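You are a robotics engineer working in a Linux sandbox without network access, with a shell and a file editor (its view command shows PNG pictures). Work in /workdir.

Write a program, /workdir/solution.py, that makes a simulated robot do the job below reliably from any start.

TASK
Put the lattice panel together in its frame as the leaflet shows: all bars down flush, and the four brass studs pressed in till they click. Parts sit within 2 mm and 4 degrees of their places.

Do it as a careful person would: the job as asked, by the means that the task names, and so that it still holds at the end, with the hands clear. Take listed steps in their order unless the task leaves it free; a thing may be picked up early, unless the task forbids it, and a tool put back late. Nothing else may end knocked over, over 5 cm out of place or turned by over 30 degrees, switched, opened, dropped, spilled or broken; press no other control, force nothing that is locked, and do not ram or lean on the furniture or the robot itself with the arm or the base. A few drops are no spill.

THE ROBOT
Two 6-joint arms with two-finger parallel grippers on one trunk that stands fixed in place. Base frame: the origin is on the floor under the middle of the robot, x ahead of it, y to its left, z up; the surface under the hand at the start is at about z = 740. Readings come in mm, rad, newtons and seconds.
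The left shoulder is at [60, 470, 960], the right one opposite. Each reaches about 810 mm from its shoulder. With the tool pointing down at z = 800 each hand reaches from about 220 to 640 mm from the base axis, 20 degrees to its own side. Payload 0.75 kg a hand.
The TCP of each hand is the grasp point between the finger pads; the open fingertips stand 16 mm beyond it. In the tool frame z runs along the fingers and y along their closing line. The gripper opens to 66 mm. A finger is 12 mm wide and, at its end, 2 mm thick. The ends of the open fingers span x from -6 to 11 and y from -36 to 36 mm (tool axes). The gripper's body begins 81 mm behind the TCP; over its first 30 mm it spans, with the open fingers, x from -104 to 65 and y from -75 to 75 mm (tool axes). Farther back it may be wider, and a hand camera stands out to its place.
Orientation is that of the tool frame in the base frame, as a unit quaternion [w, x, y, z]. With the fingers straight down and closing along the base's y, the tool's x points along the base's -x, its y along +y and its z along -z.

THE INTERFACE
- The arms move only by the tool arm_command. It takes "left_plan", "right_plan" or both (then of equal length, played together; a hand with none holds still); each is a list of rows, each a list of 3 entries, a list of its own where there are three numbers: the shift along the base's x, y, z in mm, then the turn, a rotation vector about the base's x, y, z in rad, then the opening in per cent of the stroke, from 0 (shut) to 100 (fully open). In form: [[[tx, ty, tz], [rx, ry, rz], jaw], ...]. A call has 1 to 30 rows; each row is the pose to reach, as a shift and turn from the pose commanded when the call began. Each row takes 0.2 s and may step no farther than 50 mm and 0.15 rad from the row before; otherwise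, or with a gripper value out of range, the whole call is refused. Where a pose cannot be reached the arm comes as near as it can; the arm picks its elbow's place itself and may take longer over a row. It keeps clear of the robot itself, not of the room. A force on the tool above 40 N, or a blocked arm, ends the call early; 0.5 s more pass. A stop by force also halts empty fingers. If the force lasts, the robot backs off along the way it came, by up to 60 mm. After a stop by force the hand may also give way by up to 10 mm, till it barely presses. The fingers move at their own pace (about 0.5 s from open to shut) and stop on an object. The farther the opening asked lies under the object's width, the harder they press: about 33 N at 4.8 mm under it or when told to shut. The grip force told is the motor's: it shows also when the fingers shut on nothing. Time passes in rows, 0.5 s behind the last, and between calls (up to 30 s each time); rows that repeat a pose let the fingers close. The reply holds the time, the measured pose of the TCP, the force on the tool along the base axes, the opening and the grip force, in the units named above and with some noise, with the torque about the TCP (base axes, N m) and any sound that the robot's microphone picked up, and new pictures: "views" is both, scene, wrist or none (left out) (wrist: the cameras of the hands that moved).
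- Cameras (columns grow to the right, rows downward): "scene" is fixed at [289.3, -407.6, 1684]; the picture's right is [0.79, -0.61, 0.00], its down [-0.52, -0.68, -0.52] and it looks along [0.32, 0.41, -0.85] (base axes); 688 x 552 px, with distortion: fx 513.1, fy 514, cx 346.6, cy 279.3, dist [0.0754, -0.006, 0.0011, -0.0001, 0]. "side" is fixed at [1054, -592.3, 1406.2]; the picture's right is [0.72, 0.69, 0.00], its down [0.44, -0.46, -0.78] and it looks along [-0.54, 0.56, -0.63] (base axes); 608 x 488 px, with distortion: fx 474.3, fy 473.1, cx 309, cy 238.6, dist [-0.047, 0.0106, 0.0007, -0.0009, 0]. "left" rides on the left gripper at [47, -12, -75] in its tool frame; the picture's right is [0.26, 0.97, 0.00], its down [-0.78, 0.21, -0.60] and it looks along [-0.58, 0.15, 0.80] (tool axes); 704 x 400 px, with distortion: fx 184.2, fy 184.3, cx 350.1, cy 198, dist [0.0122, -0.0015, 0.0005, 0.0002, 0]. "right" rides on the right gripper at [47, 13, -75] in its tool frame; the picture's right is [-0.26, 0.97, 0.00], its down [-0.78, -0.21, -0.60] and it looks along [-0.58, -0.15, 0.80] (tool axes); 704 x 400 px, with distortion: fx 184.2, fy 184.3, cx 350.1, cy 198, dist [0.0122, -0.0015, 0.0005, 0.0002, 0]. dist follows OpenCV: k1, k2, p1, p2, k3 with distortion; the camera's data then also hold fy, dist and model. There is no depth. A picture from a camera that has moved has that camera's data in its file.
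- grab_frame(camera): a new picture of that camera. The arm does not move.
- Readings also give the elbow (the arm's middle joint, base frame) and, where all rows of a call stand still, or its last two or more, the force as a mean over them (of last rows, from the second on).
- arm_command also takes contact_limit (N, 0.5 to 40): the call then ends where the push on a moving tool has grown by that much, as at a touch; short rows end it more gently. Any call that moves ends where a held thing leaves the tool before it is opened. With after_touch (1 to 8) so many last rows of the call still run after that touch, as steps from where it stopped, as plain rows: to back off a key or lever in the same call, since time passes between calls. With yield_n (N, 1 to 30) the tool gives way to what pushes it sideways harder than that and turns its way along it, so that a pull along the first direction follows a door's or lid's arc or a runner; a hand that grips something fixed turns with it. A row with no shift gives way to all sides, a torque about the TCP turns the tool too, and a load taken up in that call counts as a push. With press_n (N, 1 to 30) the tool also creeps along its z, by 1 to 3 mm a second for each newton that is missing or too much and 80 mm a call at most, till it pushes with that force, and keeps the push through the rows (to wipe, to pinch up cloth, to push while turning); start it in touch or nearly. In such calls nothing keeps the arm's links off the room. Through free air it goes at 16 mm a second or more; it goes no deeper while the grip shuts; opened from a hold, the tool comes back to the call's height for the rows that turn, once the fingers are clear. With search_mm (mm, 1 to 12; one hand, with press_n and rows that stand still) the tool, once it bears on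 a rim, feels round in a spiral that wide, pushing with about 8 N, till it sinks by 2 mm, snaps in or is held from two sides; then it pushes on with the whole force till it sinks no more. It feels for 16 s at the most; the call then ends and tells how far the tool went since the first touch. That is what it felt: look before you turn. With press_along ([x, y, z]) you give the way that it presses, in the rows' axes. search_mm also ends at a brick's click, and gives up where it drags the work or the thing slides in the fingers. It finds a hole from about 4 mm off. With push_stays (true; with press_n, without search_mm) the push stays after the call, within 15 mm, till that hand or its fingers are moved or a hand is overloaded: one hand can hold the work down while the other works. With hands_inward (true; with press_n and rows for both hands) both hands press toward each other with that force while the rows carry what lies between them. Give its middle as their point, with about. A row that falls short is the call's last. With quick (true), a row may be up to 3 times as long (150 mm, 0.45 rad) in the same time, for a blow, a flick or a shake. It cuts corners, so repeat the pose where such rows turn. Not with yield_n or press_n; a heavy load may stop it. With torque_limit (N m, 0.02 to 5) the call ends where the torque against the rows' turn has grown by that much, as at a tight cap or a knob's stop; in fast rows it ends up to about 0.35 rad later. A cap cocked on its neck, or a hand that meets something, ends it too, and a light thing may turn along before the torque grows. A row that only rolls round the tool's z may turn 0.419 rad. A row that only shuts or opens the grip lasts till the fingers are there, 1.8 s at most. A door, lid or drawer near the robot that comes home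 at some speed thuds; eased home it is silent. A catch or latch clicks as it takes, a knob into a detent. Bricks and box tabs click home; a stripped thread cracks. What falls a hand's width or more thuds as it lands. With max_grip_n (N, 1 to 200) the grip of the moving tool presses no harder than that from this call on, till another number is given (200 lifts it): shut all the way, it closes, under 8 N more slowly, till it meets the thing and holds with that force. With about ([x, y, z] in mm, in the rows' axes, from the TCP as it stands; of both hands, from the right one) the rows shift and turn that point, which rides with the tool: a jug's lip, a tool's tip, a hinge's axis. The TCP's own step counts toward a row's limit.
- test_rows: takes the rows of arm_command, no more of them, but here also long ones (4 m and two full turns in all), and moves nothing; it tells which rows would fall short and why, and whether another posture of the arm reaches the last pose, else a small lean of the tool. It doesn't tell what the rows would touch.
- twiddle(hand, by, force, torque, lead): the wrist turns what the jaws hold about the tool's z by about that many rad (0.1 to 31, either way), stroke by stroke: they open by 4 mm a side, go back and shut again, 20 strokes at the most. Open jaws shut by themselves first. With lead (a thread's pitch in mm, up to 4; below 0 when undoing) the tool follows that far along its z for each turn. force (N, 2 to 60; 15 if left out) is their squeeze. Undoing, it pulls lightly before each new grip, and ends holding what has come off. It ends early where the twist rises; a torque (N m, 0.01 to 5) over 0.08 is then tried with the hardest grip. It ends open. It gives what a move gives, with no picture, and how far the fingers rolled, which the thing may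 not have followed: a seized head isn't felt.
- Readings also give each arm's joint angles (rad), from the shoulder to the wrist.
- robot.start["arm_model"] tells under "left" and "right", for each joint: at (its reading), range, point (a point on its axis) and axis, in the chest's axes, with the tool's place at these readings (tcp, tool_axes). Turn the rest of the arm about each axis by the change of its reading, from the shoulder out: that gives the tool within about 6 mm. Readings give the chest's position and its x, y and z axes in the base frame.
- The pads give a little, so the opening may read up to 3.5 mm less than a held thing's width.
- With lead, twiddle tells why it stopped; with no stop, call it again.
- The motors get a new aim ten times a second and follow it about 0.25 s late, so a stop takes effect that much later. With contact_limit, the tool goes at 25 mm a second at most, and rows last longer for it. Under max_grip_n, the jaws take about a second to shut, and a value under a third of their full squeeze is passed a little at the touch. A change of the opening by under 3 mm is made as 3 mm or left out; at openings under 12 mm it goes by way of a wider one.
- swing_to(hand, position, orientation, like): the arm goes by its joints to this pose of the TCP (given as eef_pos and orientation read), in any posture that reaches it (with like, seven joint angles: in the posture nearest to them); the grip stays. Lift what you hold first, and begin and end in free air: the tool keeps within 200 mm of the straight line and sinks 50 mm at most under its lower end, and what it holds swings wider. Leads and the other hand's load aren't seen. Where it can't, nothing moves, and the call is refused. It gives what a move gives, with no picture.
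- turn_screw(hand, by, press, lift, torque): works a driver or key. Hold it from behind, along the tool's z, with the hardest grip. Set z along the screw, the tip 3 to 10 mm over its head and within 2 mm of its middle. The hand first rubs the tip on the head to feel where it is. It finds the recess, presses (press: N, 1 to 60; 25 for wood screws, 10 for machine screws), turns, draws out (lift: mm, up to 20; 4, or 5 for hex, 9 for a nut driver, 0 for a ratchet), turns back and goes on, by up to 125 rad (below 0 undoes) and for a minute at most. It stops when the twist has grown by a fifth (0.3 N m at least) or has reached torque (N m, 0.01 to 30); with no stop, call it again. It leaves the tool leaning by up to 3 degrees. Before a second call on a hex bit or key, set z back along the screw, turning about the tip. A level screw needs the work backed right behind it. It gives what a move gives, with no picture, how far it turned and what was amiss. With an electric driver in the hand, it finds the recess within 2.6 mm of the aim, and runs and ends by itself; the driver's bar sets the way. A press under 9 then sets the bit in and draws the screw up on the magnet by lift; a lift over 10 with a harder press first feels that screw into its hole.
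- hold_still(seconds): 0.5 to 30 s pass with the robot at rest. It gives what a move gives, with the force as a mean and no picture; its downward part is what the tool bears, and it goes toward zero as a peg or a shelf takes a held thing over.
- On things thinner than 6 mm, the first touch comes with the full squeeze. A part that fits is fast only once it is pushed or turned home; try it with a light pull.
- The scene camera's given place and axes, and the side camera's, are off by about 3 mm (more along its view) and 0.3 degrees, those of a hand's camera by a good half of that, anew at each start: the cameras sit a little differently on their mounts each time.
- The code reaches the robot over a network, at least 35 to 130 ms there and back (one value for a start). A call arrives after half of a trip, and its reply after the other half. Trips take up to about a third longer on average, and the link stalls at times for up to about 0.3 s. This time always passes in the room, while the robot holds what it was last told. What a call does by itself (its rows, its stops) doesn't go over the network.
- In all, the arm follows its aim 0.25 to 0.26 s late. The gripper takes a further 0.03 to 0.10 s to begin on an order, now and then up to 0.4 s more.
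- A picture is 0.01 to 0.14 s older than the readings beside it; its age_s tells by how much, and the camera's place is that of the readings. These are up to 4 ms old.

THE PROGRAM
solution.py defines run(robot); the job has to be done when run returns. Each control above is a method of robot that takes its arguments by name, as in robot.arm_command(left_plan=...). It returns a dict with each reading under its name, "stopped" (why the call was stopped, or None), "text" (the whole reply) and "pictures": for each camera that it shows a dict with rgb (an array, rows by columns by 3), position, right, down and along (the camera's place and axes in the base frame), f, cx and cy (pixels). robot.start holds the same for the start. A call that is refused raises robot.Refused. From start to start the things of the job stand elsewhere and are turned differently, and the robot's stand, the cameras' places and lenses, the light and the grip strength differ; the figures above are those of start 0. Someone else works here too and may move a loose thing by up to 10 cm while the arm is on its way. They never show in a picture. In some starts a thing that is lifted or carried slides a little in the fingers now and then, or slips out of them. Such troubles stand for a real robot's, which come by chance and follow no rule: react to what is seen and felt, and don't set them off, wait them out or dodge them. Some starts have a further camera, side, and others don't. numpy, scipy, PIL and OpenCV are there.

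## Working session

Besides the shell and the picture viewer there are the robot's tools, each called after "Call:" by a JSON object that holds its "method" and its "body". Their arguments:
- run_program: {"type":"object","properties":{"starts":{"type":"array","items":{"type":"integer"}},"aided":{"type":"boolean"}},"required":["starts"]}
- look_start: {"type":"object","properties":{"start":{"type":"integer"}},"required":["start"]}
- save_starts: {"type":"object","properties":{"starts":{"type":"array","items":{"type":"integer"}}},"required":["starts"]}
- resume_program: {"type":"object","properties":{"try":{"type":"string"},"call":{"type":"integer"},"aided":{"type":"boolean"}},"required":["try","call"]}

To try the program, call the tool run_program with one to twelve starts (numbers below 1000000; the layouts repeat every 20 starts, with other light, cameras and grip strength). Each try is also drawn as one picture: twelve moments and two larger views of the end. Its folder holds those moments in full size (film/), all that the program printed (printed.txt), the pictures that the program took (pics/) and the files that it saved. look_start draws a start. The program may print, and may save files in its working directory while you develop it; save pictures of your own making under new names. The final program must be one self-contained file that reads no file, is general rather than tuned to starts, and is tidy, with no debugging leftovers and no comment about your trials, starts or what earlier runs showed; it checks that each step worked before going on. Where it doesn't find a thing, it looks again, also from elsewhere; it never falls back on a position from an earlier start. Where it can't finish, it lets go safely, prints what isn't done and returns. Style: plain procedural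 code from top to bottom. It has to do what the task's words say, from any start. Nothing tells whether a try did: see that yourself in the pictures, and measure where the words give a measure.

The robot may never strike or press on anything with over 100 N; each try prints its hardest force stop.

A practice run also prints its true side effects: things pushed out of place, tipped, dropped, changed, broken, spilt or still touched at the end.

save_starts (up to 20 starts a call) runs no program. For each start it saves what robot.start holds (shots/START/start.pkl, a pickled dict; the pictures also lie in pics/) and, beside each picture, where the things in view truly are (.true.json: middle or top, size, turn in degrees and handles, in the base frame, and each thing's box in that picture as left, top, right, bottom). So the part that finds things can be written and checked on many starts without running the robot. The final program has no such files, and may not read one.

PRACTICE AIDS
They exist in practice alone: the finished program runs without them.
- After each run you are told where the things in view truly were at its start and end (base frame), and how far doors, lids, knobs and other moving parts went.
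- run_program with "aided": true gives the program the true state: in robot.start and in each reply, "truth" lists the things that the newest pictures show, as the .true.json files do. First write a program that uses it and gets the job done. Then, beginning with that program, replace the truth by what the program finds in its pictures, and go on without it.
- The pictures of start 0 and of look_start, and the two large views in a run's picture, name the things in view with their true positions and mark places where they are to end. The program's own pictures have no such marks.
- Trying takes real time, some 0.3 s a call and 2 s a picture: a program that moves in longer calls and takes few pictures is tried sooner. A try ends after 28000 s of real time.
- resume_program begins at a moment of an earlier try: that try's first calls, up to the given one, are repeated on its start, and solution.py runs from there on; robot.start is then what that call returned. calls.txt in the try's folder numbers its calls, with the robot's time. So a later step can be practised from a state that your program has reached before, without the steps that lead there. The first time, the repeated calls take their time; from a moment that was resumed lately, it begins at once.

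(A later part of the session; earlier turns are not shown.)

```bash
cd /workdir; cat src/00_head.py src/10_shapes.py src/20_vision.py
```

```text
"""Assemble the lattice panel: long bars, short bars, then the four studs.

Lengths are in mm, angles in rad unless a name or comment says degrees. A pose is
a 4 x 4 matrix in the base frame.
"""
from contextlib import suppress
from itertools import product

import cv2
import numpy as np
from scipy.spatial import ConvexHull
from scipy.spatial.transform import Rotation

HANDS = ("left", "right")
X, Y, UP = np.eye(3)


# ---------------------------------------------------------------- poses

def turn(vector):
    return Rotation.from_rotvec(vector).as_matrix()


def turn_vector(matrix):
    return Rotation.from_matrix(matrix).as_rotvec()


def pose_of(position, axes=np.eye(3)):
    pose = np.eye(4)
    pose[:3, :3], pose[:3, 3] = axes, position
    return pose


def flat_pose(x, y, z, yaw):
    return pose_of([x, y, z], turn(UP * yaw))


def inverse(pose):
    return pose_of(-pose[:3, :3].T @ pose[:3, 3], pose[:3, :3].T)


def apply(pose, points):
    return np.asarray(points, float) @ pose[:3, :3].T + pose[:3, 3]


def nudged(pose, step):
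    """The pose shifted by step[:3] and turned about its own origin by step[3:]."""
    return pose_of(pose[:3, 3] + step[:3], turn(step[3:]) @ pose[:3, :3])


def raised(pose, height):
    return pose_of(pose[:3, 3] + UP * height, pose[:3, :3])


def difference(goal, pose):
    """The step that nudges pose onto goal."""
    return np.r_[goal[:3, 3] - pose[:3, 3], turn_vector(goal[:3, :3] @ pose[:3, :3].T)]


def yaw_of(pose):
    return np.arctan2(pose[1, 0], pose[0, 0])


def length(vector):
    return float(np.linalg.norm(vector))


# ---------------------------------------------------------------- the parts

TABLE_Z = 740.0
PITCH = 42.0                    # from one bar of the lattice to the next
HEIGHT, WIDTH = 24.0, 14.0      # section of a bar
NOTCH, CHAMFER = 14.4, 1.5
RAIL, TENON = 26.0, 12.0
LONG_PLACES = PITCH * (np.arange(4) - 1.5)
SHORT_PLACES = PITCH * (np.arange(6) - 2.5)
INNER = np.array([140.0, 98.0])     # half the frame's opening
HEAD_RADIUS, HEAD_HEIGHT, PIN_RADIUS, PIN_LENGTH = 10.3, 14.0, 3.0, 14.0
STUD_TILT = 62.5                # degrees from upright of a stud that lies on its rim and its pin
PROUD = 2.0                     # how high a stud stands in its hole before it is pressed
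HOLDER_HEIGHT, HOLDER_PLACES = 18.0, 52.0 * (np.arange(4) - 1.5)

# Brightness of an upturned face against the table's, and how far the colour leans to red.
LOOKS = {"table": (1.0, 0.0), "frame": (0.8, 0.3), "teak": (1.0, 0.38), "ash": (1.7, 0.2),
         "brass": (1.0, 0.65), "pine": (1.2, 0.3)}


def block(xs, ys, zs):
    return np.array([[x, y, z] for x in xs for y in ys for z in zs], float)


def tooth(x0, x1, ys, root, tip, chamfers=(CHAMFER, CHAMFER)):
    """A block between two notches; the edges of its tip that face them are chamfered."""
    back = np.sign(root - tip)
    outline = [(x0, root), (x1, root), (x0, tip + back * chamfers[0]), (x0 + chamfers[0], tip),
               (x1, tip + back * chamfers[1]), (x1 - chamfers[1], tip)]
    return np.array([[x, y, z] for x, z in outline for y in ys], float)


def teeth(places, end, ys, root, tip, end_chamfer=0.0):
    starts, stops = np.r_[-end, places + NOTCH / 2], np.r_[places - NOTCH / 2, end]
    return [tooth(a, b, ys, root, tip, (end_chamfer if a == -end else CHAMFER, end_chamfer if b == end else CHAMFER))
            for a, b in zip(starts, stops)]


def lathe(outline, sides=20):
    angles = np.arange(sides) * 2 * np.pi / sides
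    return np.array([[r * np.cos(a), r * np.sin(a), z] for r, z in outline for a in angles])


def shape_of(pieces, look, spacing=1.5):
    """A union of convex pieces: their planes for ray casting, and points along their edges."""
    planes, edges = [], []
    for corners in pieces:
        hull = ConvexHull(corners)
        planes.append(np.unique(hull.equations.round(6), axis=0))
        for i, neighbours in enumerate(hull.neighbors):
            for k, j in enumerate(neighbours):
                n, m = hull.equations[i, :3], hull.equations[j, :3]
                if i < j and n @ m < 0.9999:
                    a, b = corners[np.delete(hull.simplices[i], k)]
                    count = max(1, int(length(b - a) / spacing))
                    edges += [np.r_[a + (b - a) * (s + 0.5) / count, (b - a) / length(b - a), n, m, length(b - a) / count]
                              for s in range(count)]
    most = max(len(p) for p in planes)
    edges = np.array(edges)
    return {"planes": np.array([np.resize(p, (most, 4)) for p in planes]), "look": look,
            "low": np.array([p.min(0) for p in pieces]), "high": np.array([p.max(0) for p in pieces]),
            "points": edges[:, :3], "tangents": edges[:, 3:6], "faces": edges[:, 6:12].reshape(-1, 2, 3),
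            "spans": edges[:, 12], "lottery": np.arange(len(edges)) * 0.618034 % 1}


def frame_shape():
    """The frame's x runs along the long bars; its origin is at half its height."""
    pieces, h = [], HEIGHT / 2
    for axis, places in ((0, SHORT_PLACES), (1, LONG_PLACES)):
        along, out = INNER[axis], INNER[1 - axis]
        ends = (-along - RAIL * (axis == 0), along + RAIL * (axis == 0))
        rail = [block(ends, (out + TENON + 0.3, out + RAIL), (-h, h)), block(ends, (out, out + TENON + 0.3), (-h, 0))]
        rail += teeth(places, ends[1], (out, out + TENON + 0.3), 0, h)
        for side in (1, -1):
            pieces += [(p * [1, side, 1])[:, [axis, 1 - axis, 2]] for p in rail]
    return shape_of(pieces, "frame")


def long_bar_shape():
    ys, h = (-WIDTH / 2, WIDTH / 2), HEIGHT / 2
    return shape_of([tooth(0.3 - INNER[0], INNER[0] - 0.3, ys, 0, -h)] + teeth(SHORT_PLACES, INNER[0] + TENON, ys, 0, h), "teak")


def short_bar_shape():
    ys, h, end = (-WIDTH / 2, WIDTH / 2), HEIGHT / 2, INNER[1] + TENON
    return shape_of([block((-end, end), ys, (0, h))] + teeth(LONG_PLACES, INNER[1] - 0.3, ys, 0, -h, CHAMFER), "ash")


def stud_shape():
    """The stud's origin is the middle of its head's underside."""
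    head = lathe([(HEAD_RADIUS, 0)] + [(HEAD_RADIUS * r, HEAD_HEIGHT - 4.5 * r * r) for r in (1, 0.7, 0.25)])
    pin = lathe([(PIN_RADIUS, 0), (PIN_RADIUS, 2 - PIN_LENGTH), (PIN_RADIUS - 1, -PIN_LENGTH)])
    return shape_of([head, pin], "brass", 0.8)


SHAPES = {"frame": frame_shape(), "long": long_bar_shape(), "short": short_bar_shape(), "stud": stud_shape(),
          "holder": shape_of([block((-100, 100), (-18, 18), (-HOLDER_HEIGHT, 0))], "pine")}

# One shut finger in the tool's axes: blade, knuckle and root.
FINGER = [np.vstack([block((-4, 7), (0, 2), (17,)), block((-23, 22), (6, 26), (-52,))]),
          lathe([(12, 6), (12, 26)], 12)[:, [0, 2, 1]] + [15, 0, -47],
          block((-22, 20), (6, 25), (-50, -68, -81))]


# ---------------------------------------------------------------- cameras and model fitting

def camera_of(picture):
    axes = np.array([picture["right"], picture["down"], picture["along"]], float).T
    rgb = cv2.GaussianBlur(picture["rgb"].astype(np.float32), (0, 0), 0.6)
    total = rgb.sum(2)
    grey = (np.ptp(rgb, axis=2) < 0.12 * total) & (total > 0.6 * np.percentile(total, 60)) & (rgb.max(2) < 245)
    table = np.median(rgb[grey], axis=0) if grey.sum() > 500 else np.full(3, 130.0)
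    return {"pose": pose_of(picture["position"], Rotation.from_matrix(axes).as_matrix()),
            "focal": np.array([picture["f"], picture.get("fy", picture["f"])]),
            "centre": np.array([picture["cx"], picture["cy"]]), "dist": picture.get("dist", np.zeros(5)),
            "image": (rgb / table).astype(np.float32), "glare": 235 / table, "hidden": np.zeros(rgb.shape[:2], bool)}


def project(camera, points):
    """Pixels of points that are given in the camera's own axes."""
    depth = np.maximum(points[..., 2], 1e-3)
    x, y = np.clip(points[..., 0] / depth, -2.6, 2.6), np.clip(points[..., 1] / depth, -2.6, 2.6)
    k1, k2, p1, p2, k3 = camera["dist"]
    r2 = x * x + y * y
    radial = 1 + r2 * (k1 + r2 * (k2 + r2 * k3))
    u = x * radial + 2 * p1 * x * y + p2 * (r2 + 2 * x * x)
    v = y * radial + p1 * (r2 + 2 * y * y) + 2 * p2 * x * y
    return np.stack([u, v], -1) * camera["focal"] + camera["centre"]


def in_view(camera, pixels):
    rows, columns = camera["hidden"].shape
    u, v = pixels[..., 0].round().astype(int), pixels[..., 1].round().astype(int)
    inside = (u > 2) & (u < columns - 3) & (v > 2) & (v < rows - 3)
    return inside & ~camera["hidden"][v.clip(0, rows - 1), u.clip(0, columns - 1)]


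def hide(camera, points, margin):
    """Mark the outline of a convex thing as hiding what lies behind it."""
    points = apply(inverse(camera["pose"]), points)
    points = points[points[:, 2] > 3]
    if len(points) > 2:
        mask = np.zeros(camera["hidden"].shape, np.uint8)
        outline = cv2.convexHull(project(camera, points).round().astype(np.int32))
        cv2.fillConvexPoly(mask, outline, 1)
        cv2.polylines(mask, [outline], True, 1, 2 * margin)
        camera["hidden"] |= mask > 0


def hide_fingers(camera, tool, opening):
    for piece in FINGER:
        for side in (1, -1):
            hide(camera, apply(tool, (piece + [0, opening / 2, 0]) * [1, side, 1]), 4)


def sample(image, pixels):
    pixels = pixels.astype(np.float32)
    return cv2.remap(image, pixels[..., 0], pixels[..., 1], cv2.INTER_LINEAR, borderMode=cv2.BORDER_REPLICATE)


def tone(rgb):
    """Log brightness and (weighted) redness of colours that are relative to the table's."""
    redness = (rgb[..., 0] - rgb[..., 2]) / (rgb[..., 0] + rgb[..., 2] + 0.08)
    return np.stack([np.log(rgb.mean(-1) + 0.04), 2.5 * redness], -1)


def cast(origin, rays, things):
    """For each ray: how far it gets, the thing it meets (-1: the table) and that face's normal."""
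    far = np.where(rays[:, 2] < -1e-6, (TABLE_Z - origin[2]) / np.minimum(rays[:, 2], -1e-6), 1e6)
    met, normals = np.full(len(rays), -1), np.tile(UP, (len(rays), 1))
    for index, thing in enumerate(things):
        shape, axes = SHAPES[thing["kind"]], thing["pose"][:3, :3]
        start, way = apply(inverse(thing["pose"]), origin), rays @ axes + 1e-9
        a, b = (shape["low"].min(0) - start) / way, (shape["high"].max(0) - start) / way
        near = np.flatnonzero(np.minimum(a, b).max(1).clip(0) < np.maximum(a, b).min(1))
        a, b = (shape["low"] - start) / way[near, None], (shape["high"] - start) / way[near, None]
        ray, piece = np.nonzero(np.minimum(a, b).max(2).clip(0) < np.maximum(a, b).min(2))
        ray, planes = near[ray], shape["planes"][piece]
        slope = np.einsum("nkj,nj->nk", planes[..., :3], way[ray]) + 1e-12
        crossing = -(planes[..., :3] @ start + planes[..., 3]) / slope
        entries = np.where(slope < 0, crossing, -np.inf)
        entry = entries.max(1)
        hit = np.flatnonzero((entry > 0) & (entry < np.where(slope > 0, crossing, np.inf).min(1)) & (entry < far[ray]))
        hit = hit[np.argsort(-entry[hit])]
        far[ray[hit]], met[ray[hit]] = entry[hit], index
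        normals[ray[hit]] = planes[hit, entries[hit].argmax(1), :3] @ axes.T
    return far, met, normals


def expected_tone(things, met, normals):
    looks = np.array([LOOKS[SHAPES[t["kind"]]["look"]] for t in things] + [LOOKS["table"]])[met]
    shade = np.where(looks[:, 1] > 0.6, 0.9, 0.42 + 0.58 * normals[:, 2].clip(0) ** 1.5)
    return np.stack([np.log(looks[:, 0] * shade + 0.04), 2.5 * looks[:, 1]], -1)


def edge_points(camera, things, gap=4.0):
    """Points on the edges that the camera should see, with the change of tone across each."""
    eye, to_camera = camera["pose"][:3, 3], inverse(camera["pose"])
    found = [np.zeros((0, 9))]
    for index, thing in enumerate(things):
        if thing.get("unsure") or thing.get("backdrop"):
            continue
        shape, placed = SHAPES[thing["kind"]], to_camera @ thing["pose"]
        points = apply(placed, shape["points"])
        facing = np.einsum("nkj,nj->nk", shape["faces"] @ placed[:3, :3].T, points) < 0
        crease = (shape["faces"][:, 0] * shape["faces"][:, 1]).sum(1) < 0.8
        keep = np.flatnonzero((points[:, 2] > 12) & ((facing[:, 0] != facing[:, 1]) | (facing[:, 0] & crease)))
        pixels = project(camera, points[keep])
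        along = project(camera, points[keep] + 0.1 * shape["tangents"][keep] @ placed[:3, :3].T) - pixels
        size = np.linalg.norm(along, axis=1) + 1e-9
        ok = in_view(camera, pixels) & (shape["lottery"][keep] * gap < 10 * size * shape["spans"][keep])
        found.append(np.c_[np.full(len(keep), index), shape["points"][keep], points[keep], along[:, ::-1] * [-1, 1] / size[:, None]][ok])
    found = np.vstack(found)
    owner, points, across = found[:, 0].astype(int), found[:, 4:7], found[:, 7:9]
    aside = np.c_[across / camera["focal"], np.zeros(len(found))] * points[:, 2:]
    rays = np.vstack([points, points - aside, points + aside]) @ camera["pose"][:3, :3].T
    far, met, normals = cast(eye, rays, things)
    tones = expected_tone(things, met, normals).reshape(3, -1, 2)
    step, met = tones[2] - tones[1], met.reshape(3, -1)
    unsure = np.array([bool(t.get("unsure")) for t in things] + [False])
    ok = (far[:len(found)] > 1 - 0.4 / np.linalg.norm(points, axis=1)) & (np.linalg.norm(step, axis=1) > 0.25)
    ok &= ((met[1] == owner) | (met[2] == owner)) & ~unsure[met[1]] & ~unsure[met[2]]
    return {"owner": owner[ok], "local": found[ok, 1:4], "across": across[ok], "step": step[ok], "tones": tones[1:, ok]}


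def edge_profiles(camera, edges, pixels, reach):
    """How well each pixel across each edge point looks like that edge, and where its steepest spot is."""
    offsets = np.arange(-reach - 3, reach + 4)
    across = edges["across"][:, None]
    line = pixels[:, None] + offsets[None, :, None] * across
    rgb = sum(sample(camera["image"], line + k * across[..., ::-1] * [-1, 1]) for k in (-1, 0, 1)) / 3
    slope = np.linalg.norm(rgb[:, 2:] - rgb[:, :-2], axis=2)
    before, here, after = slope[:, 1:-3], slope[:, 2:-2], slope[:, 3:-1]
    tones = tone(rgb)
    change = (tones[:, 5:-1] + tones[:, 4:-2] - tones[:, 2:-4] - tones[:, 1:-5]) / 2
    size = np.linalg.norm(change, axis=2) + 1e-6
    wanted = np.linalg.norm(edges["step"], axis=1)[:, None]
    agreement = np.einsum("nsj,nj->ns", change, edges["step"]) / size / wanted
    score = ((agreement - 0.3) / 0.5).clip(0, 1) * (size / (0.45 * wanted)).clip(0, 1) ** 2
    score *= (here >= before) & (here > after) & in_view(camera, line[:, 3:-3])
    exact = offsets[3:-3] + 0.5 * (after - before) / np.maximum(2 * here - before - after, 1e-6)
    return score, exact


def edge_pixels(camera, things, edges):
    poses = np.array([t["pose"] for t in things])[edges["owner"]]
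    arms = np.einsum("nij,nj->ni", poses[:, :3, :3], edges["local"])
    points = apply(inverse(camera["pose"]), arms + poses[:, :3, 3])
    return project(camera, points), points, arms


def fit(camera, things, spread, reaches=(14, 10, 7, 5, 3, 2, 2)):
    """Move the camera and the things till their edges lie on the picture's.

    spread is a 6 x k matrix whose columns are the likely errors of the camera's pose; a thing's own
    "spread" is the same for it, and a thing that is "held" rides with the camera. Each thing gets
    "seen" (edge points in view) and "match" (the share of them that the picture bears out).
    """
    movers = [camera] + things
    bases = [spread] + [t.get("spread", np.zeros((6, 0))) for t in things]
    first = np.cumsum([0] + [b.shape[1] for b in bases])
    held = np.array([bool(t.get("held")) for t in things])
    state, stiffness = np.zeros(first[-1]), np.eye(first[-1])
    for reach in reaches:
        edges = edge_points(camera, things, 4.0 if reach < 6 else 7.0)
        owner = edges["owner"]
        if len(owner) == 0:
            break
        start = edge_pixels(camera, things, edges)[0]
        score, exact = edge_profiles(camera, edges, start, reach + 1)
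        for width in np.array([0.7, 0.5, 0.35, 0.3]) * reach:
            pixels, points, arms = edge_pixels(camera, things, edges)
            misses = exact - ((pixels - start) * edges["across"]).sum(1)[:, None]
            weights = score * np.exp(-0.5 * (misses / width) ** 2)
            rows, best = np.arange(len(owner)), weights.argmax(1)
            miss, weight = misses[rows, best], weights[rows, best] / (2.0 * width) ** 2
            pull = edges["across"] * camera["focal"] / points[:, 2:]
            pull = np.c_[pull, -(pull * points[:, :2]).sum(1) / points[:, 2]] @ camera["pose"][:3, :3].T
            rays = points @ camera["pose"][:3, :3].T
            jacobian = np.zeros((len(owner), first[-1]))
            jacobian[:, :first[1]] = -(np.c_[pull, np.cross(rays, pull)] * ~held[owner, None]) @ spread
            for index in range(len(things)):
                mine = owner == index
                jacobian[mine, first[index + 1]:first[index + 2]] = np.c_[pull[mine], np.cross(arms[mine], pull[mine])] @ bases[index + 1]
            stiffness = jacobian.T @ (jacobian * weight[:, None]) + np.eye(first[-1])
            change = np.linalg.solve(stiffness, jacobian.T @ (weight * miss) - state)
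            state += change
            before = inverse(camera["pose"])
            for mover, basis, a, b in zip(movers, bases, first, first[1:]):
                if mover.get("held"):
                    mover["pose"] = camera["pose"] @ before @ mover["pose"]
                mover["pose"] = nudged(mover["pose"], basis @ change[a:b])
    covariance = np.linalg.inv(stiffness)
    good = np.zeros(0, bool) if len(owner) == 0 else (np.abs(miss) < 1.0) & (score[rows, best] > 0.3)
    for index, (mover, basis, a, b) in enumerate(zip(movers, bases, first, first[1:])):
        mine = (owner == index - 1) if index else np.ones(len(owner), bool)
        mover["seen"], mover["match"] = int(mine.sum()), good[mine].sum() / max(mine.sum(), 1)
        mover["doubt"] = basis @ covariance[a:b, a:b] @ basis.T


def best_steps(camera, things, mover, spread, count=3):
    """Nudges of the camera or of one thing, out of many within the spread, that suit the picture best."""
    edges = edge_points(camera, things, 6.0)
    mine = np.flatnonzero([mover is things[i] or (mover is camera and not things[i].get("held")) for i in edges["owner"]])
    if len(mine) < 8:
        return [np.zeros(6)]
    edges = {key: edges[key][mine[::1 + len(mine) // 260]] for key in ("owner", "local", "across", "step")}
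    _, points, arms = edge_pixels(camera, things, edges)
    axes, dice = camera["pose"][:3, :3], np.random.default_rng(0)
    levers = points @ axes.T if mover is camera else arms
    tones, wanted = tone(camera["image"]), edges["step"] / (edges["step"] ** 2).sum(1)[:, None]
    tries = dice.normal(size=(2400, spread.shape[1]))
    for blur, scatter in ((2.5, 0.3), (2.0, 0.15), (1.3, 0.07), (1.0, 0.0)):
        steps = tries @ spread.T * (-1 if mover is camera else 1)
        moved = points + (steps[:, None, :3] + np.cross(steps[:, None, 3:], levers)) @ axes
        pixels, soft = project(camera, moved), cv2.GaussianBlur(tones, (0, 0), blur)
        change = sample(soft, pixels + 1.3 * blur * edges["across"]) - sample(soft, pixels - 1.3 * blur * edges["across"])
        scores = np.where(in_view(camera, pixels), (change * wanted).sum(2).clip(-0.2, 0.6), 0.1).mean(1)
        tries = tries[np.argsort(0.002 * (tries ** 2).sum(1) - scores)]
        if scatter:
            tries = np.repeat(tries[:50], 20, axis=0) + scatter * dice.normal(size=(1000, spread.shape[1]))
    chosen = [tries[0]]
    for candidate in tries[:500]:
        if len(chosen) < count and min(length(candidate - c) for c in chosen) > 0.8:
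            chosen.append(candidate)
    return [spread @ c for c in chosen]
```

```bash
cd /workdir; cat src/30_arms.py src/40_look.py
```

```text
# ---------------------------------------------------------------- the arms

STROKE = 66.0
TOUCH = np.zeros(3)             # the force of a move that may end against something
TIP = 17.0                      # from the TCP to the fingertips
FRICTION = np.array([5.0, 16.0, 8.5, 3.0, 2.5, 5.0]) * 1e-3    # how far an aim must lead its joint to move it
SAG = np.array([0.0, 4.6, 2.8, 8.0, 7.0, 0.0]) * 1e-5         # rad for each mm of lever
STIFFNESS = np.array([43.0, 265.0, 227.0, 10.4, 37.0, 10.4]) * 1e3     # N mm for each rad

# Likely errors of the readings: of each joint, then (shift and turn) of the shoulder's place, of the
# camera on its mount, and what is left over at one spot. An arm's "errors" are learnt from its pictures.
ERROR_SIZES = np.r_[0.02, 0.012, 0.015, 0.05, 0.015, 0.05, 10.0, 10.0, 4.0, np.repeat([0.006, 2.0, 0.004, 0.5, 0.0025], 3)]


def arm_of(robot, hand):
    model, chest = robot.start["arm_model"][hand], np.array(robot.start["chest position"])
    used = np.flatnonzero(np.any(model["axis"], axis=1))
    axes = np.array(model["axis"])[used]
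    arm = {"robot": robot, "hand": hand, "used": used,
           "at": np.array(model["at"])[used], "range": np.array(model["range"])[used],
           "axes": axes / np.linalg.norm(axes, axis=1)[:, None], "points": np.array(model["point"])[used] + chest,
           "tool": pose_of(model["tcp"] + chest, Rotation.from_matrix(np.transpose(model["tool_axes"])).as_matrix()),
           "good looks": 0, "clicks": 0, "opening": STROKE, "lag": np.zeros(6), "errors": np.zeros(24), "doubt": np.diag(ERROR_SIZES ** 2)}
    arm["forearm"] = length(arm["tool"][:3, 3] - arm["points"][4])
    take_reading(arm, robot.start)
    arm["mount"] = inverse(arm["read"]) @ camera_of(robot.start["pictures"][hand])["pose"]
    return arm


def forward(arm, joints):
    """The tool's pose by the arm's model, and each joint's axis and place."""
    pose, axes, places = np.eye(4), np.zeros((6, 3)), np.zeros((6, 3))
    for i, spin in enumerate(turn(arm["axes"] * (joints - arm["at"])[:, None])):
        point = arm["points"][i]
        axes[i], places[i] = pose[:3, :3] @ arm["axes"][i], apply(pose, point)
        pose = pose @ pose_of(point - spin @ point, spin)
    return pose @ arm["tool"], axes, places


def jacobian_of(arm, joints):
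    pose, axes, places = forward(arm, joints)
    return pose, np.vstack([np.cross(axes, pose[:3, 3] - places).T, axes.T])


def carried(offset):
    """Turns a nudge about one point into the same nudge about a point that lies offset from it."""
    matrix = np.eye(6)
    matrix[:3, 3:] = np.cross(np.eye(3), offset).T
    return matrix


def drift(arm, pose):
    return carried(pose[:3, 3] - arm["points"][1]) @ arm["errors"][6:12] + arm["errors"][18:]


def tool_pose(arm, joints=None):
    """Where the tool truly is at these readings (or at the latest)."""
    pose = forward(arm, (arm["joints"] if joints is None else joints) + arm["errors"][:6])[0]
    return nudged(pose, drift(arm, pose))


def solve(arm, goal):
    """The readings at which the tool is truly at the goal, elbow up; None if it is out of reach."""
    pose = nudged(goal, -drift(arm, goal))
    shoulder, elbow, wrist = arm["points"][[1, 2, 4]]
    upper, lower = length(elbow - shoulder), length(wrist - elbow)
    ray = pose[:3, 3] - pose[:3, 2] * arm["forearm"] - shoulder
    if not 200 < length(ray) < upper + lower - 2:
        return None
    joints = arm["at"].copy()
    for sign, span in ((-1, wrist - shoulder), (1, ray)):
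        reach = length(span)
        rise = np.arcsin(span[2] / reach) + np.arccos((upper ** 2 + reach ** 2 - lower ** 2) / (2 * upper * reach))
        bend = np.arccos((reach ** 2 - upper ** 2 - lower ** 2) / (2 * upper * lower))
        joints[:3] += sign * np.array([np.arctan2(span[1], span[0]) * arm["axes"][0, 2], -rise, bend])
    joints[3:] = 0
    rest = forward(arm, joints)[0][:3, :3].T @ pose[:3, :3]
    joints[3:] = np.arctan2(rest[1, 2], rest[0, 2]), np.arccos(rest[2, 2].clip(-1, 1)), np.arctan2(rest[2, 1], -rest[2, 0])
    joints[[3, 5]] *= arm["axes"][0, 2]
    reached, jacobian = jacobian_of(arm, joints)
    joints += np.linalg.solve(jacobian.T @ jacobian + 1e-4 * np.eye(6), jacobian.T @ difference(pose, reached)) - arm["errors"][:6]
    inside = np.all((joints > arm["range"][:, 0] + 0.04) & (joints < arm["range"][:, 1] - 0.04))
    return joints if inside else None


def sag(arm, joints):
    """How far each joint comes to rest beyond its aim."""
    pose, axes, places = forward(arm, joints)
    weight_at = 0.75 * places[4] + 0.25 * pose[:3, 3]
    return -SAG * np.cross(axes, weight_at - places)[:, 2] + arm["lag"]


def effort(arm, joints, force):
    """How far the aims must lie beyond the joints for the fingertips to push with this force."""
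    pose, axes, places = forward(arm, joints)
    return np.cross(axes, apply(pose, UP * TIP) - places) @ force / STIFFNESS


def take_reading(arm, reply):
    w, x, y, z = reply[arm["hand"] + "_orientation"]
    arm["read"] = pose_of(reply[arm["hand"] + "_eef_pos"], Rotation.from_quat([x, y, z, w]).as_matrix())
    joints = np.array(reply[arm["hand"] + "_joint angles"])[arm["used"]]
    pose, jacobian = jacobian_of(arm, joints)
    weights = np.array([3.0, 3.0, 3.0, 800.0, 800.0, 800.0])
    jacobian = jacobian * weights[:, None]
    arm["joints"] = joints + np.linalg.solve(jacobian.T @ jacobian + 1e6 * np.eye(6), jacobian.T @ (weights * difference(arm["read"], pose)))
    arm["gap"], arm["force"] = reply[arm["hand"] + "_opening"], np.array(reply[arm["hand"] + "_contact_force"])


def take_control(arm):
    """Give the arm an aim that is known, where it stands: rows are told from the last aim."""
    arm["aim"] = arm["joints"] - sag(arm, arm["joints"])
    pose, like = forward(arm, arm["aim"])[0], np.zeros(7)
    like[arm["used"]] = arm["aim"]
    x, y, z, w = Rotation.from_matrix(pose[:3, :3]).as_quat()
    with suppress(arm["robot"].Refused):
        take_reading(arm, arm["robot"].swing_to(hand=arm["hand"], position=pose[:3, 3].tolist(), orientation=[w, x, y, z], like=like.tolist()))


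def rows_between(arm, start, goal, speed):
    """Joint angles on the way from start to goal, no more than one row's step apart."""
    marks = [forward(arm, start + (goal - start) * share)[0] for share in (0, 0.5, 1)]
    step = 2 * np.max([np.abs(difference(a, b)) for a, b in zip(marks, marks[1:])], axis=0)
    count = int(np.ceil(max(length(step[:3]) / speed, length(step[3:]) / (0.003 * max(speed, 36)), 0.01)))
    return list(start + (goal - start) * np.arange(1, count + 1)[:, None] / count)


def send(arm, aims, opening=None):
    """Play joint aims, one a row. Tells whether they were played to the end."""
    aims = sum((rows_between(arm, a, b, 47) for a, b in zip([arm["aim"]] + aims, aims)), [])
    arm["opening"] = arm["opening"] if opening is None else opening
    for first in range(0, len(aims), 30):
        start, part = forward(arm, arm["aim"])[0], aims[first:first + 30]
        steps = [difference(forward(arm, aim)[0], start) for aim in part]
        rows = [[step[:3].tolist(), step[3:].tolist(), 100 * arm["opening"] / STROKE] for step in steps]
        try:
            reply = arm["robot"].arm_command(**{arm["hand"] + "_plan": rows})
        except arm["robot"].Refused:
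            return False
        take_reading(arm, reply)
        arm["aim"] = part[-1].copy()
        arm["clicks"] += any(word in str(reply.get("heard")) for word in ("snap", "click"))
        if reply["stopped"]:
            take_control(arm)
            return False
    return True


def drive(arm, path, speed=36.0, opening=None, force=None):
    """Take the joints along a path, leading each by its friction, and end with that lead taken off.

    A force is given where something may be touched. Moves in free air teach the arm its lag.
    """
    aims, here, lead = [], arm["joints"], np.zeros(6)
    push = 0 if force is None else effort(arm, path[-1], force)
    for goal in path:
        lead = (lead + 4 * (goal - here)).clip(-FRICTION, FRICTION)
        aims += [joints - sag(arm, joints) + lead + push for joints in rows_between(arm, here, goal, speed)]
        here = goal
    played = send(arm, aims + [aims[-1], here - sag(arm, here) + push], opening)
    if played and force is None:
        arm["lag"] += 0.15 * (arm["joints"] - here).clip(-0.01, 0.01)
    return played


def path_between(arm, start, goal):
    """Joint angles that take the wrist along a straight line while the tool turns evenly; None if there are none."""
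    wrists = [pose[:3, 3] - pose[:3, 2] * arm["forearm"] for pose in (start, goal)]
    spin = difference(goal, start)[3:]
    count = int(np.ceil(max(length(wrists[1] - wrists[0]) / 70, length(spin) / 0.22, 0.01)))
    path = []
    for share in np.arange(1, count + 1) / count:
        axes = turn(spin * share) @ start[:3, :3]
        path.append(solve(arm, pose_of(wrists[0] + (wrists[1] - wrists[0]) * share + axes[:, 2] * arm["forearm"], axes)))
        if path[-1] is None:
            return None
    return path


def path_through(arm, goals):
    path = [arm["joints"]]
    for start, goal in zip([tool_pose(arm)] + goals, goals):
        leg = path_between(arm, start, goal)
        if leg is None:
            return None
        path += leg
    return path[1:] if np.abs(np.diff(path, axis=0)).max() < 1.2 else None


def move(arm, *goals, **options):
    path = path_through(arm, list(goals))
    return path is not None and drive(arm, path, **options)


def settle(arm, goal, place, limits, reach=0.0, **options):
    """Bring the tool to its goal, till the points reach away from place along its x are within limits along its axes."""
    ends, joints = apply(place, [[reach, 0, 0], [-reach, 0, 0]]), solve(arm, goal)
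    for tries_left in range(5, -1, -1):
        miss = (apply(tool_pose(arm) @ inverse(goal), ends) - ends) @ place[:3, :3]
        if np.all(np.abs(miss) < limits) or joints is None or not tries_left:
            return np.all(np.abs(miss) < 2 * np.array(limits))
        drive(arm, [joints], **options)


def grip(arm, opening):
    return send(arm, [arm["aim"]] * 2, opening)


# ---------------------------------------------------------------- looking

def spread_in(axes, sizes):
    return (np.kron(np.eye(2), axes) * sizes)[:, np.flatnonzero(sizes)]


LYING_STUD = spread_in(np.eye(3), (3, 3, 0, 0, 0, 0.25))


def spread_of(thing):
    """The ways in which a thing may lie off its believed pose."""
    if thing["state"] == "held":
        lever = -thing["pose"][:3, :3] @ thing["hold"]["pads"]
        return carried(lever) @ spread_in(tool_pose(thing["arm"])[:3, :3], (2, 0.3, 2, 0.003, 0.02, 0.003))
    if thing["kind"] == "stud" and not upright(thing["pose"]):
        return LYING_STUD
    sizes = {"fixed": (0, 0, 0, 0, 0, 0), "loose": (3, 3, 0, 0, 0, 0.015), "home": (0.4, 0.4, 0, 0, 0, 0.002)}
    return spread_in(turn(UP * yaw_of(thing["pose"])), sizes[thing["state"]])


def squared(grip, hold):
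    """A thing's pose in the tool's axes, once the pads have centred it and turned it flat to themselves."""
    across, pads = grip[:3, :3] @ hold["across"], apply(grip, hold["pads"]) * [1, 0, 1]
    spin = np.cross(across, [0, np.sign(across[1]), 0])
    axes = turn(spin * np.arcsin(length(spin)) / (length(spin) + 1e-12)) @ grip[:3, :3]
    return pose_of(pads - axes @ hold["pads"], axes)


def look(arm, things):
    """Take a picture with the arm's camera; learn from it where the arm and the things in view are."""
    camera = camera_of(arm["robot"].grab_frame(camera=arm["hand"])["pictures"][arm["hand"]])
    errors, doubt = arm["errors"], arm["doubt"]
    errors[18:], doubt[18:], doubt[:, 18:] = 0, 0, 0
    doubt[18:, 18:] = np.diag(ERROR_SIZES[18:] ** 2)
    tool = tool_pose(arm)
    camera["pose"] = expected = tool @ nudged(arm["mount"], errors[12:18])
    hide_fingers(camera, tool, arm["gap"])
    at_camera = carried(expected[:3, 3] - tool[:3, 3])
    effect = np.hstack([at_camera @ jacobian_of(arm, arm["joints"] + errors[:6])[1], carried(expected[:3, 3] - arm["points"][1]),
                        np.kron(np.eye(2), tool[:3, :3]), at_camera])
    prior = effect @ doubt @ effect.T
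    spread = np.linalg.cholesky(prior)
    for thing in things:
        thing["held"] = thing["state"] == "held"
        if thing["held"]:
            thing["pose"] = tool @ squared(thing["grip"], thing["hold"])
        thing.update(spread=spread_of(thing), seen=0, match=0.0)
    best = None
    for step in ([np.zeros(6)] if np.trace(prior[3:, 3:]) < 0.012 ** 2 else best_steps(camera, things, camera, spread)):
        trial = dict(camera, pose=nudged(expected, step)), [dict(thing) for thing in things]
        fit(*trial, spread, (10, 7, 5, 3, 2, 2))
        best = trial if best is None or trial[0]["match"] > best[0]["match"] else best
        if best[0]["match"] > 0.6:
            break
    camera, found = best
    if camera["match"] > 0.45:
        gain = doubt @ effect.T @ np.linalg.inv(prior)
        errors += gain @ difference(camera["pose"], expected)
        doubt += gain @ (camera["doubt"] - prior) @ gain.T
        arm["good looks"] += 1
    else:
        camera["pose"] = expected
    for thing, now in zip(things, found):
        thing.update(seen=now["seen"], match=now["match"])
        if camera["match"] > 0.45 and now["seen"] > 15 and now["match"] > 0.45:
            thing["pose"] = now["pose"]
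            if thing["held"]:
                thing["grip"] = inverse(tool_pose(arm)) @ now["pose"]
    return camera


def refit(camera, things, thing, guesses, spread, reaches=(7, 5, 3, 2, 2)):
    """A copy of the thing, fitted to the picture from the best of the guessed poses."""
    backdrop = [dict(other, backdrop=True, spread=np.zeros((6, 0)), held=False) for other in things if other is not thing]
    trials = [dict(thing, pose=guess, spread=spread, unsure=False, held=False) for guess in guesses]
    for trial in trials:
        fit(dict(camera), [trial] + backdrop, np.zeros((6, 0)), reaches)
    return max(trials, key=lambda trial: trial["match"] * trial["seen"] / (trial["seen"] + 20))


def make_sure(camera, things, part):
    """Search round a part's believed pose if the picture did not bear that out. Tells whether it is seen."""
    if part["match"] < 0.5 or camera["match"] <= 0.45:
        spread, alone = 2.5 * spread_of(part), [dict(thing, backdrop=thing is not part) for thing in things]
        steps = best_steps(camera, alone, next(thing for thing in alone if not thing["backdrop"]), spread)
        found = refit(camera, things, part, [nudged(part["pose"], step) for step in steps], spread)
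        if found["seen"] > 15 and found["match"] > max(0.5, part["match"] + 0.15):
            part.update(pose=found["pose"], seen=found["seen"], match=found["match"])
            if part["held"]:
                part["grip"] = inverse(tool_pose(part["arm"])) @ found["pose"]
    return part["seen"] > 15 and part["match"] > 0.45
```

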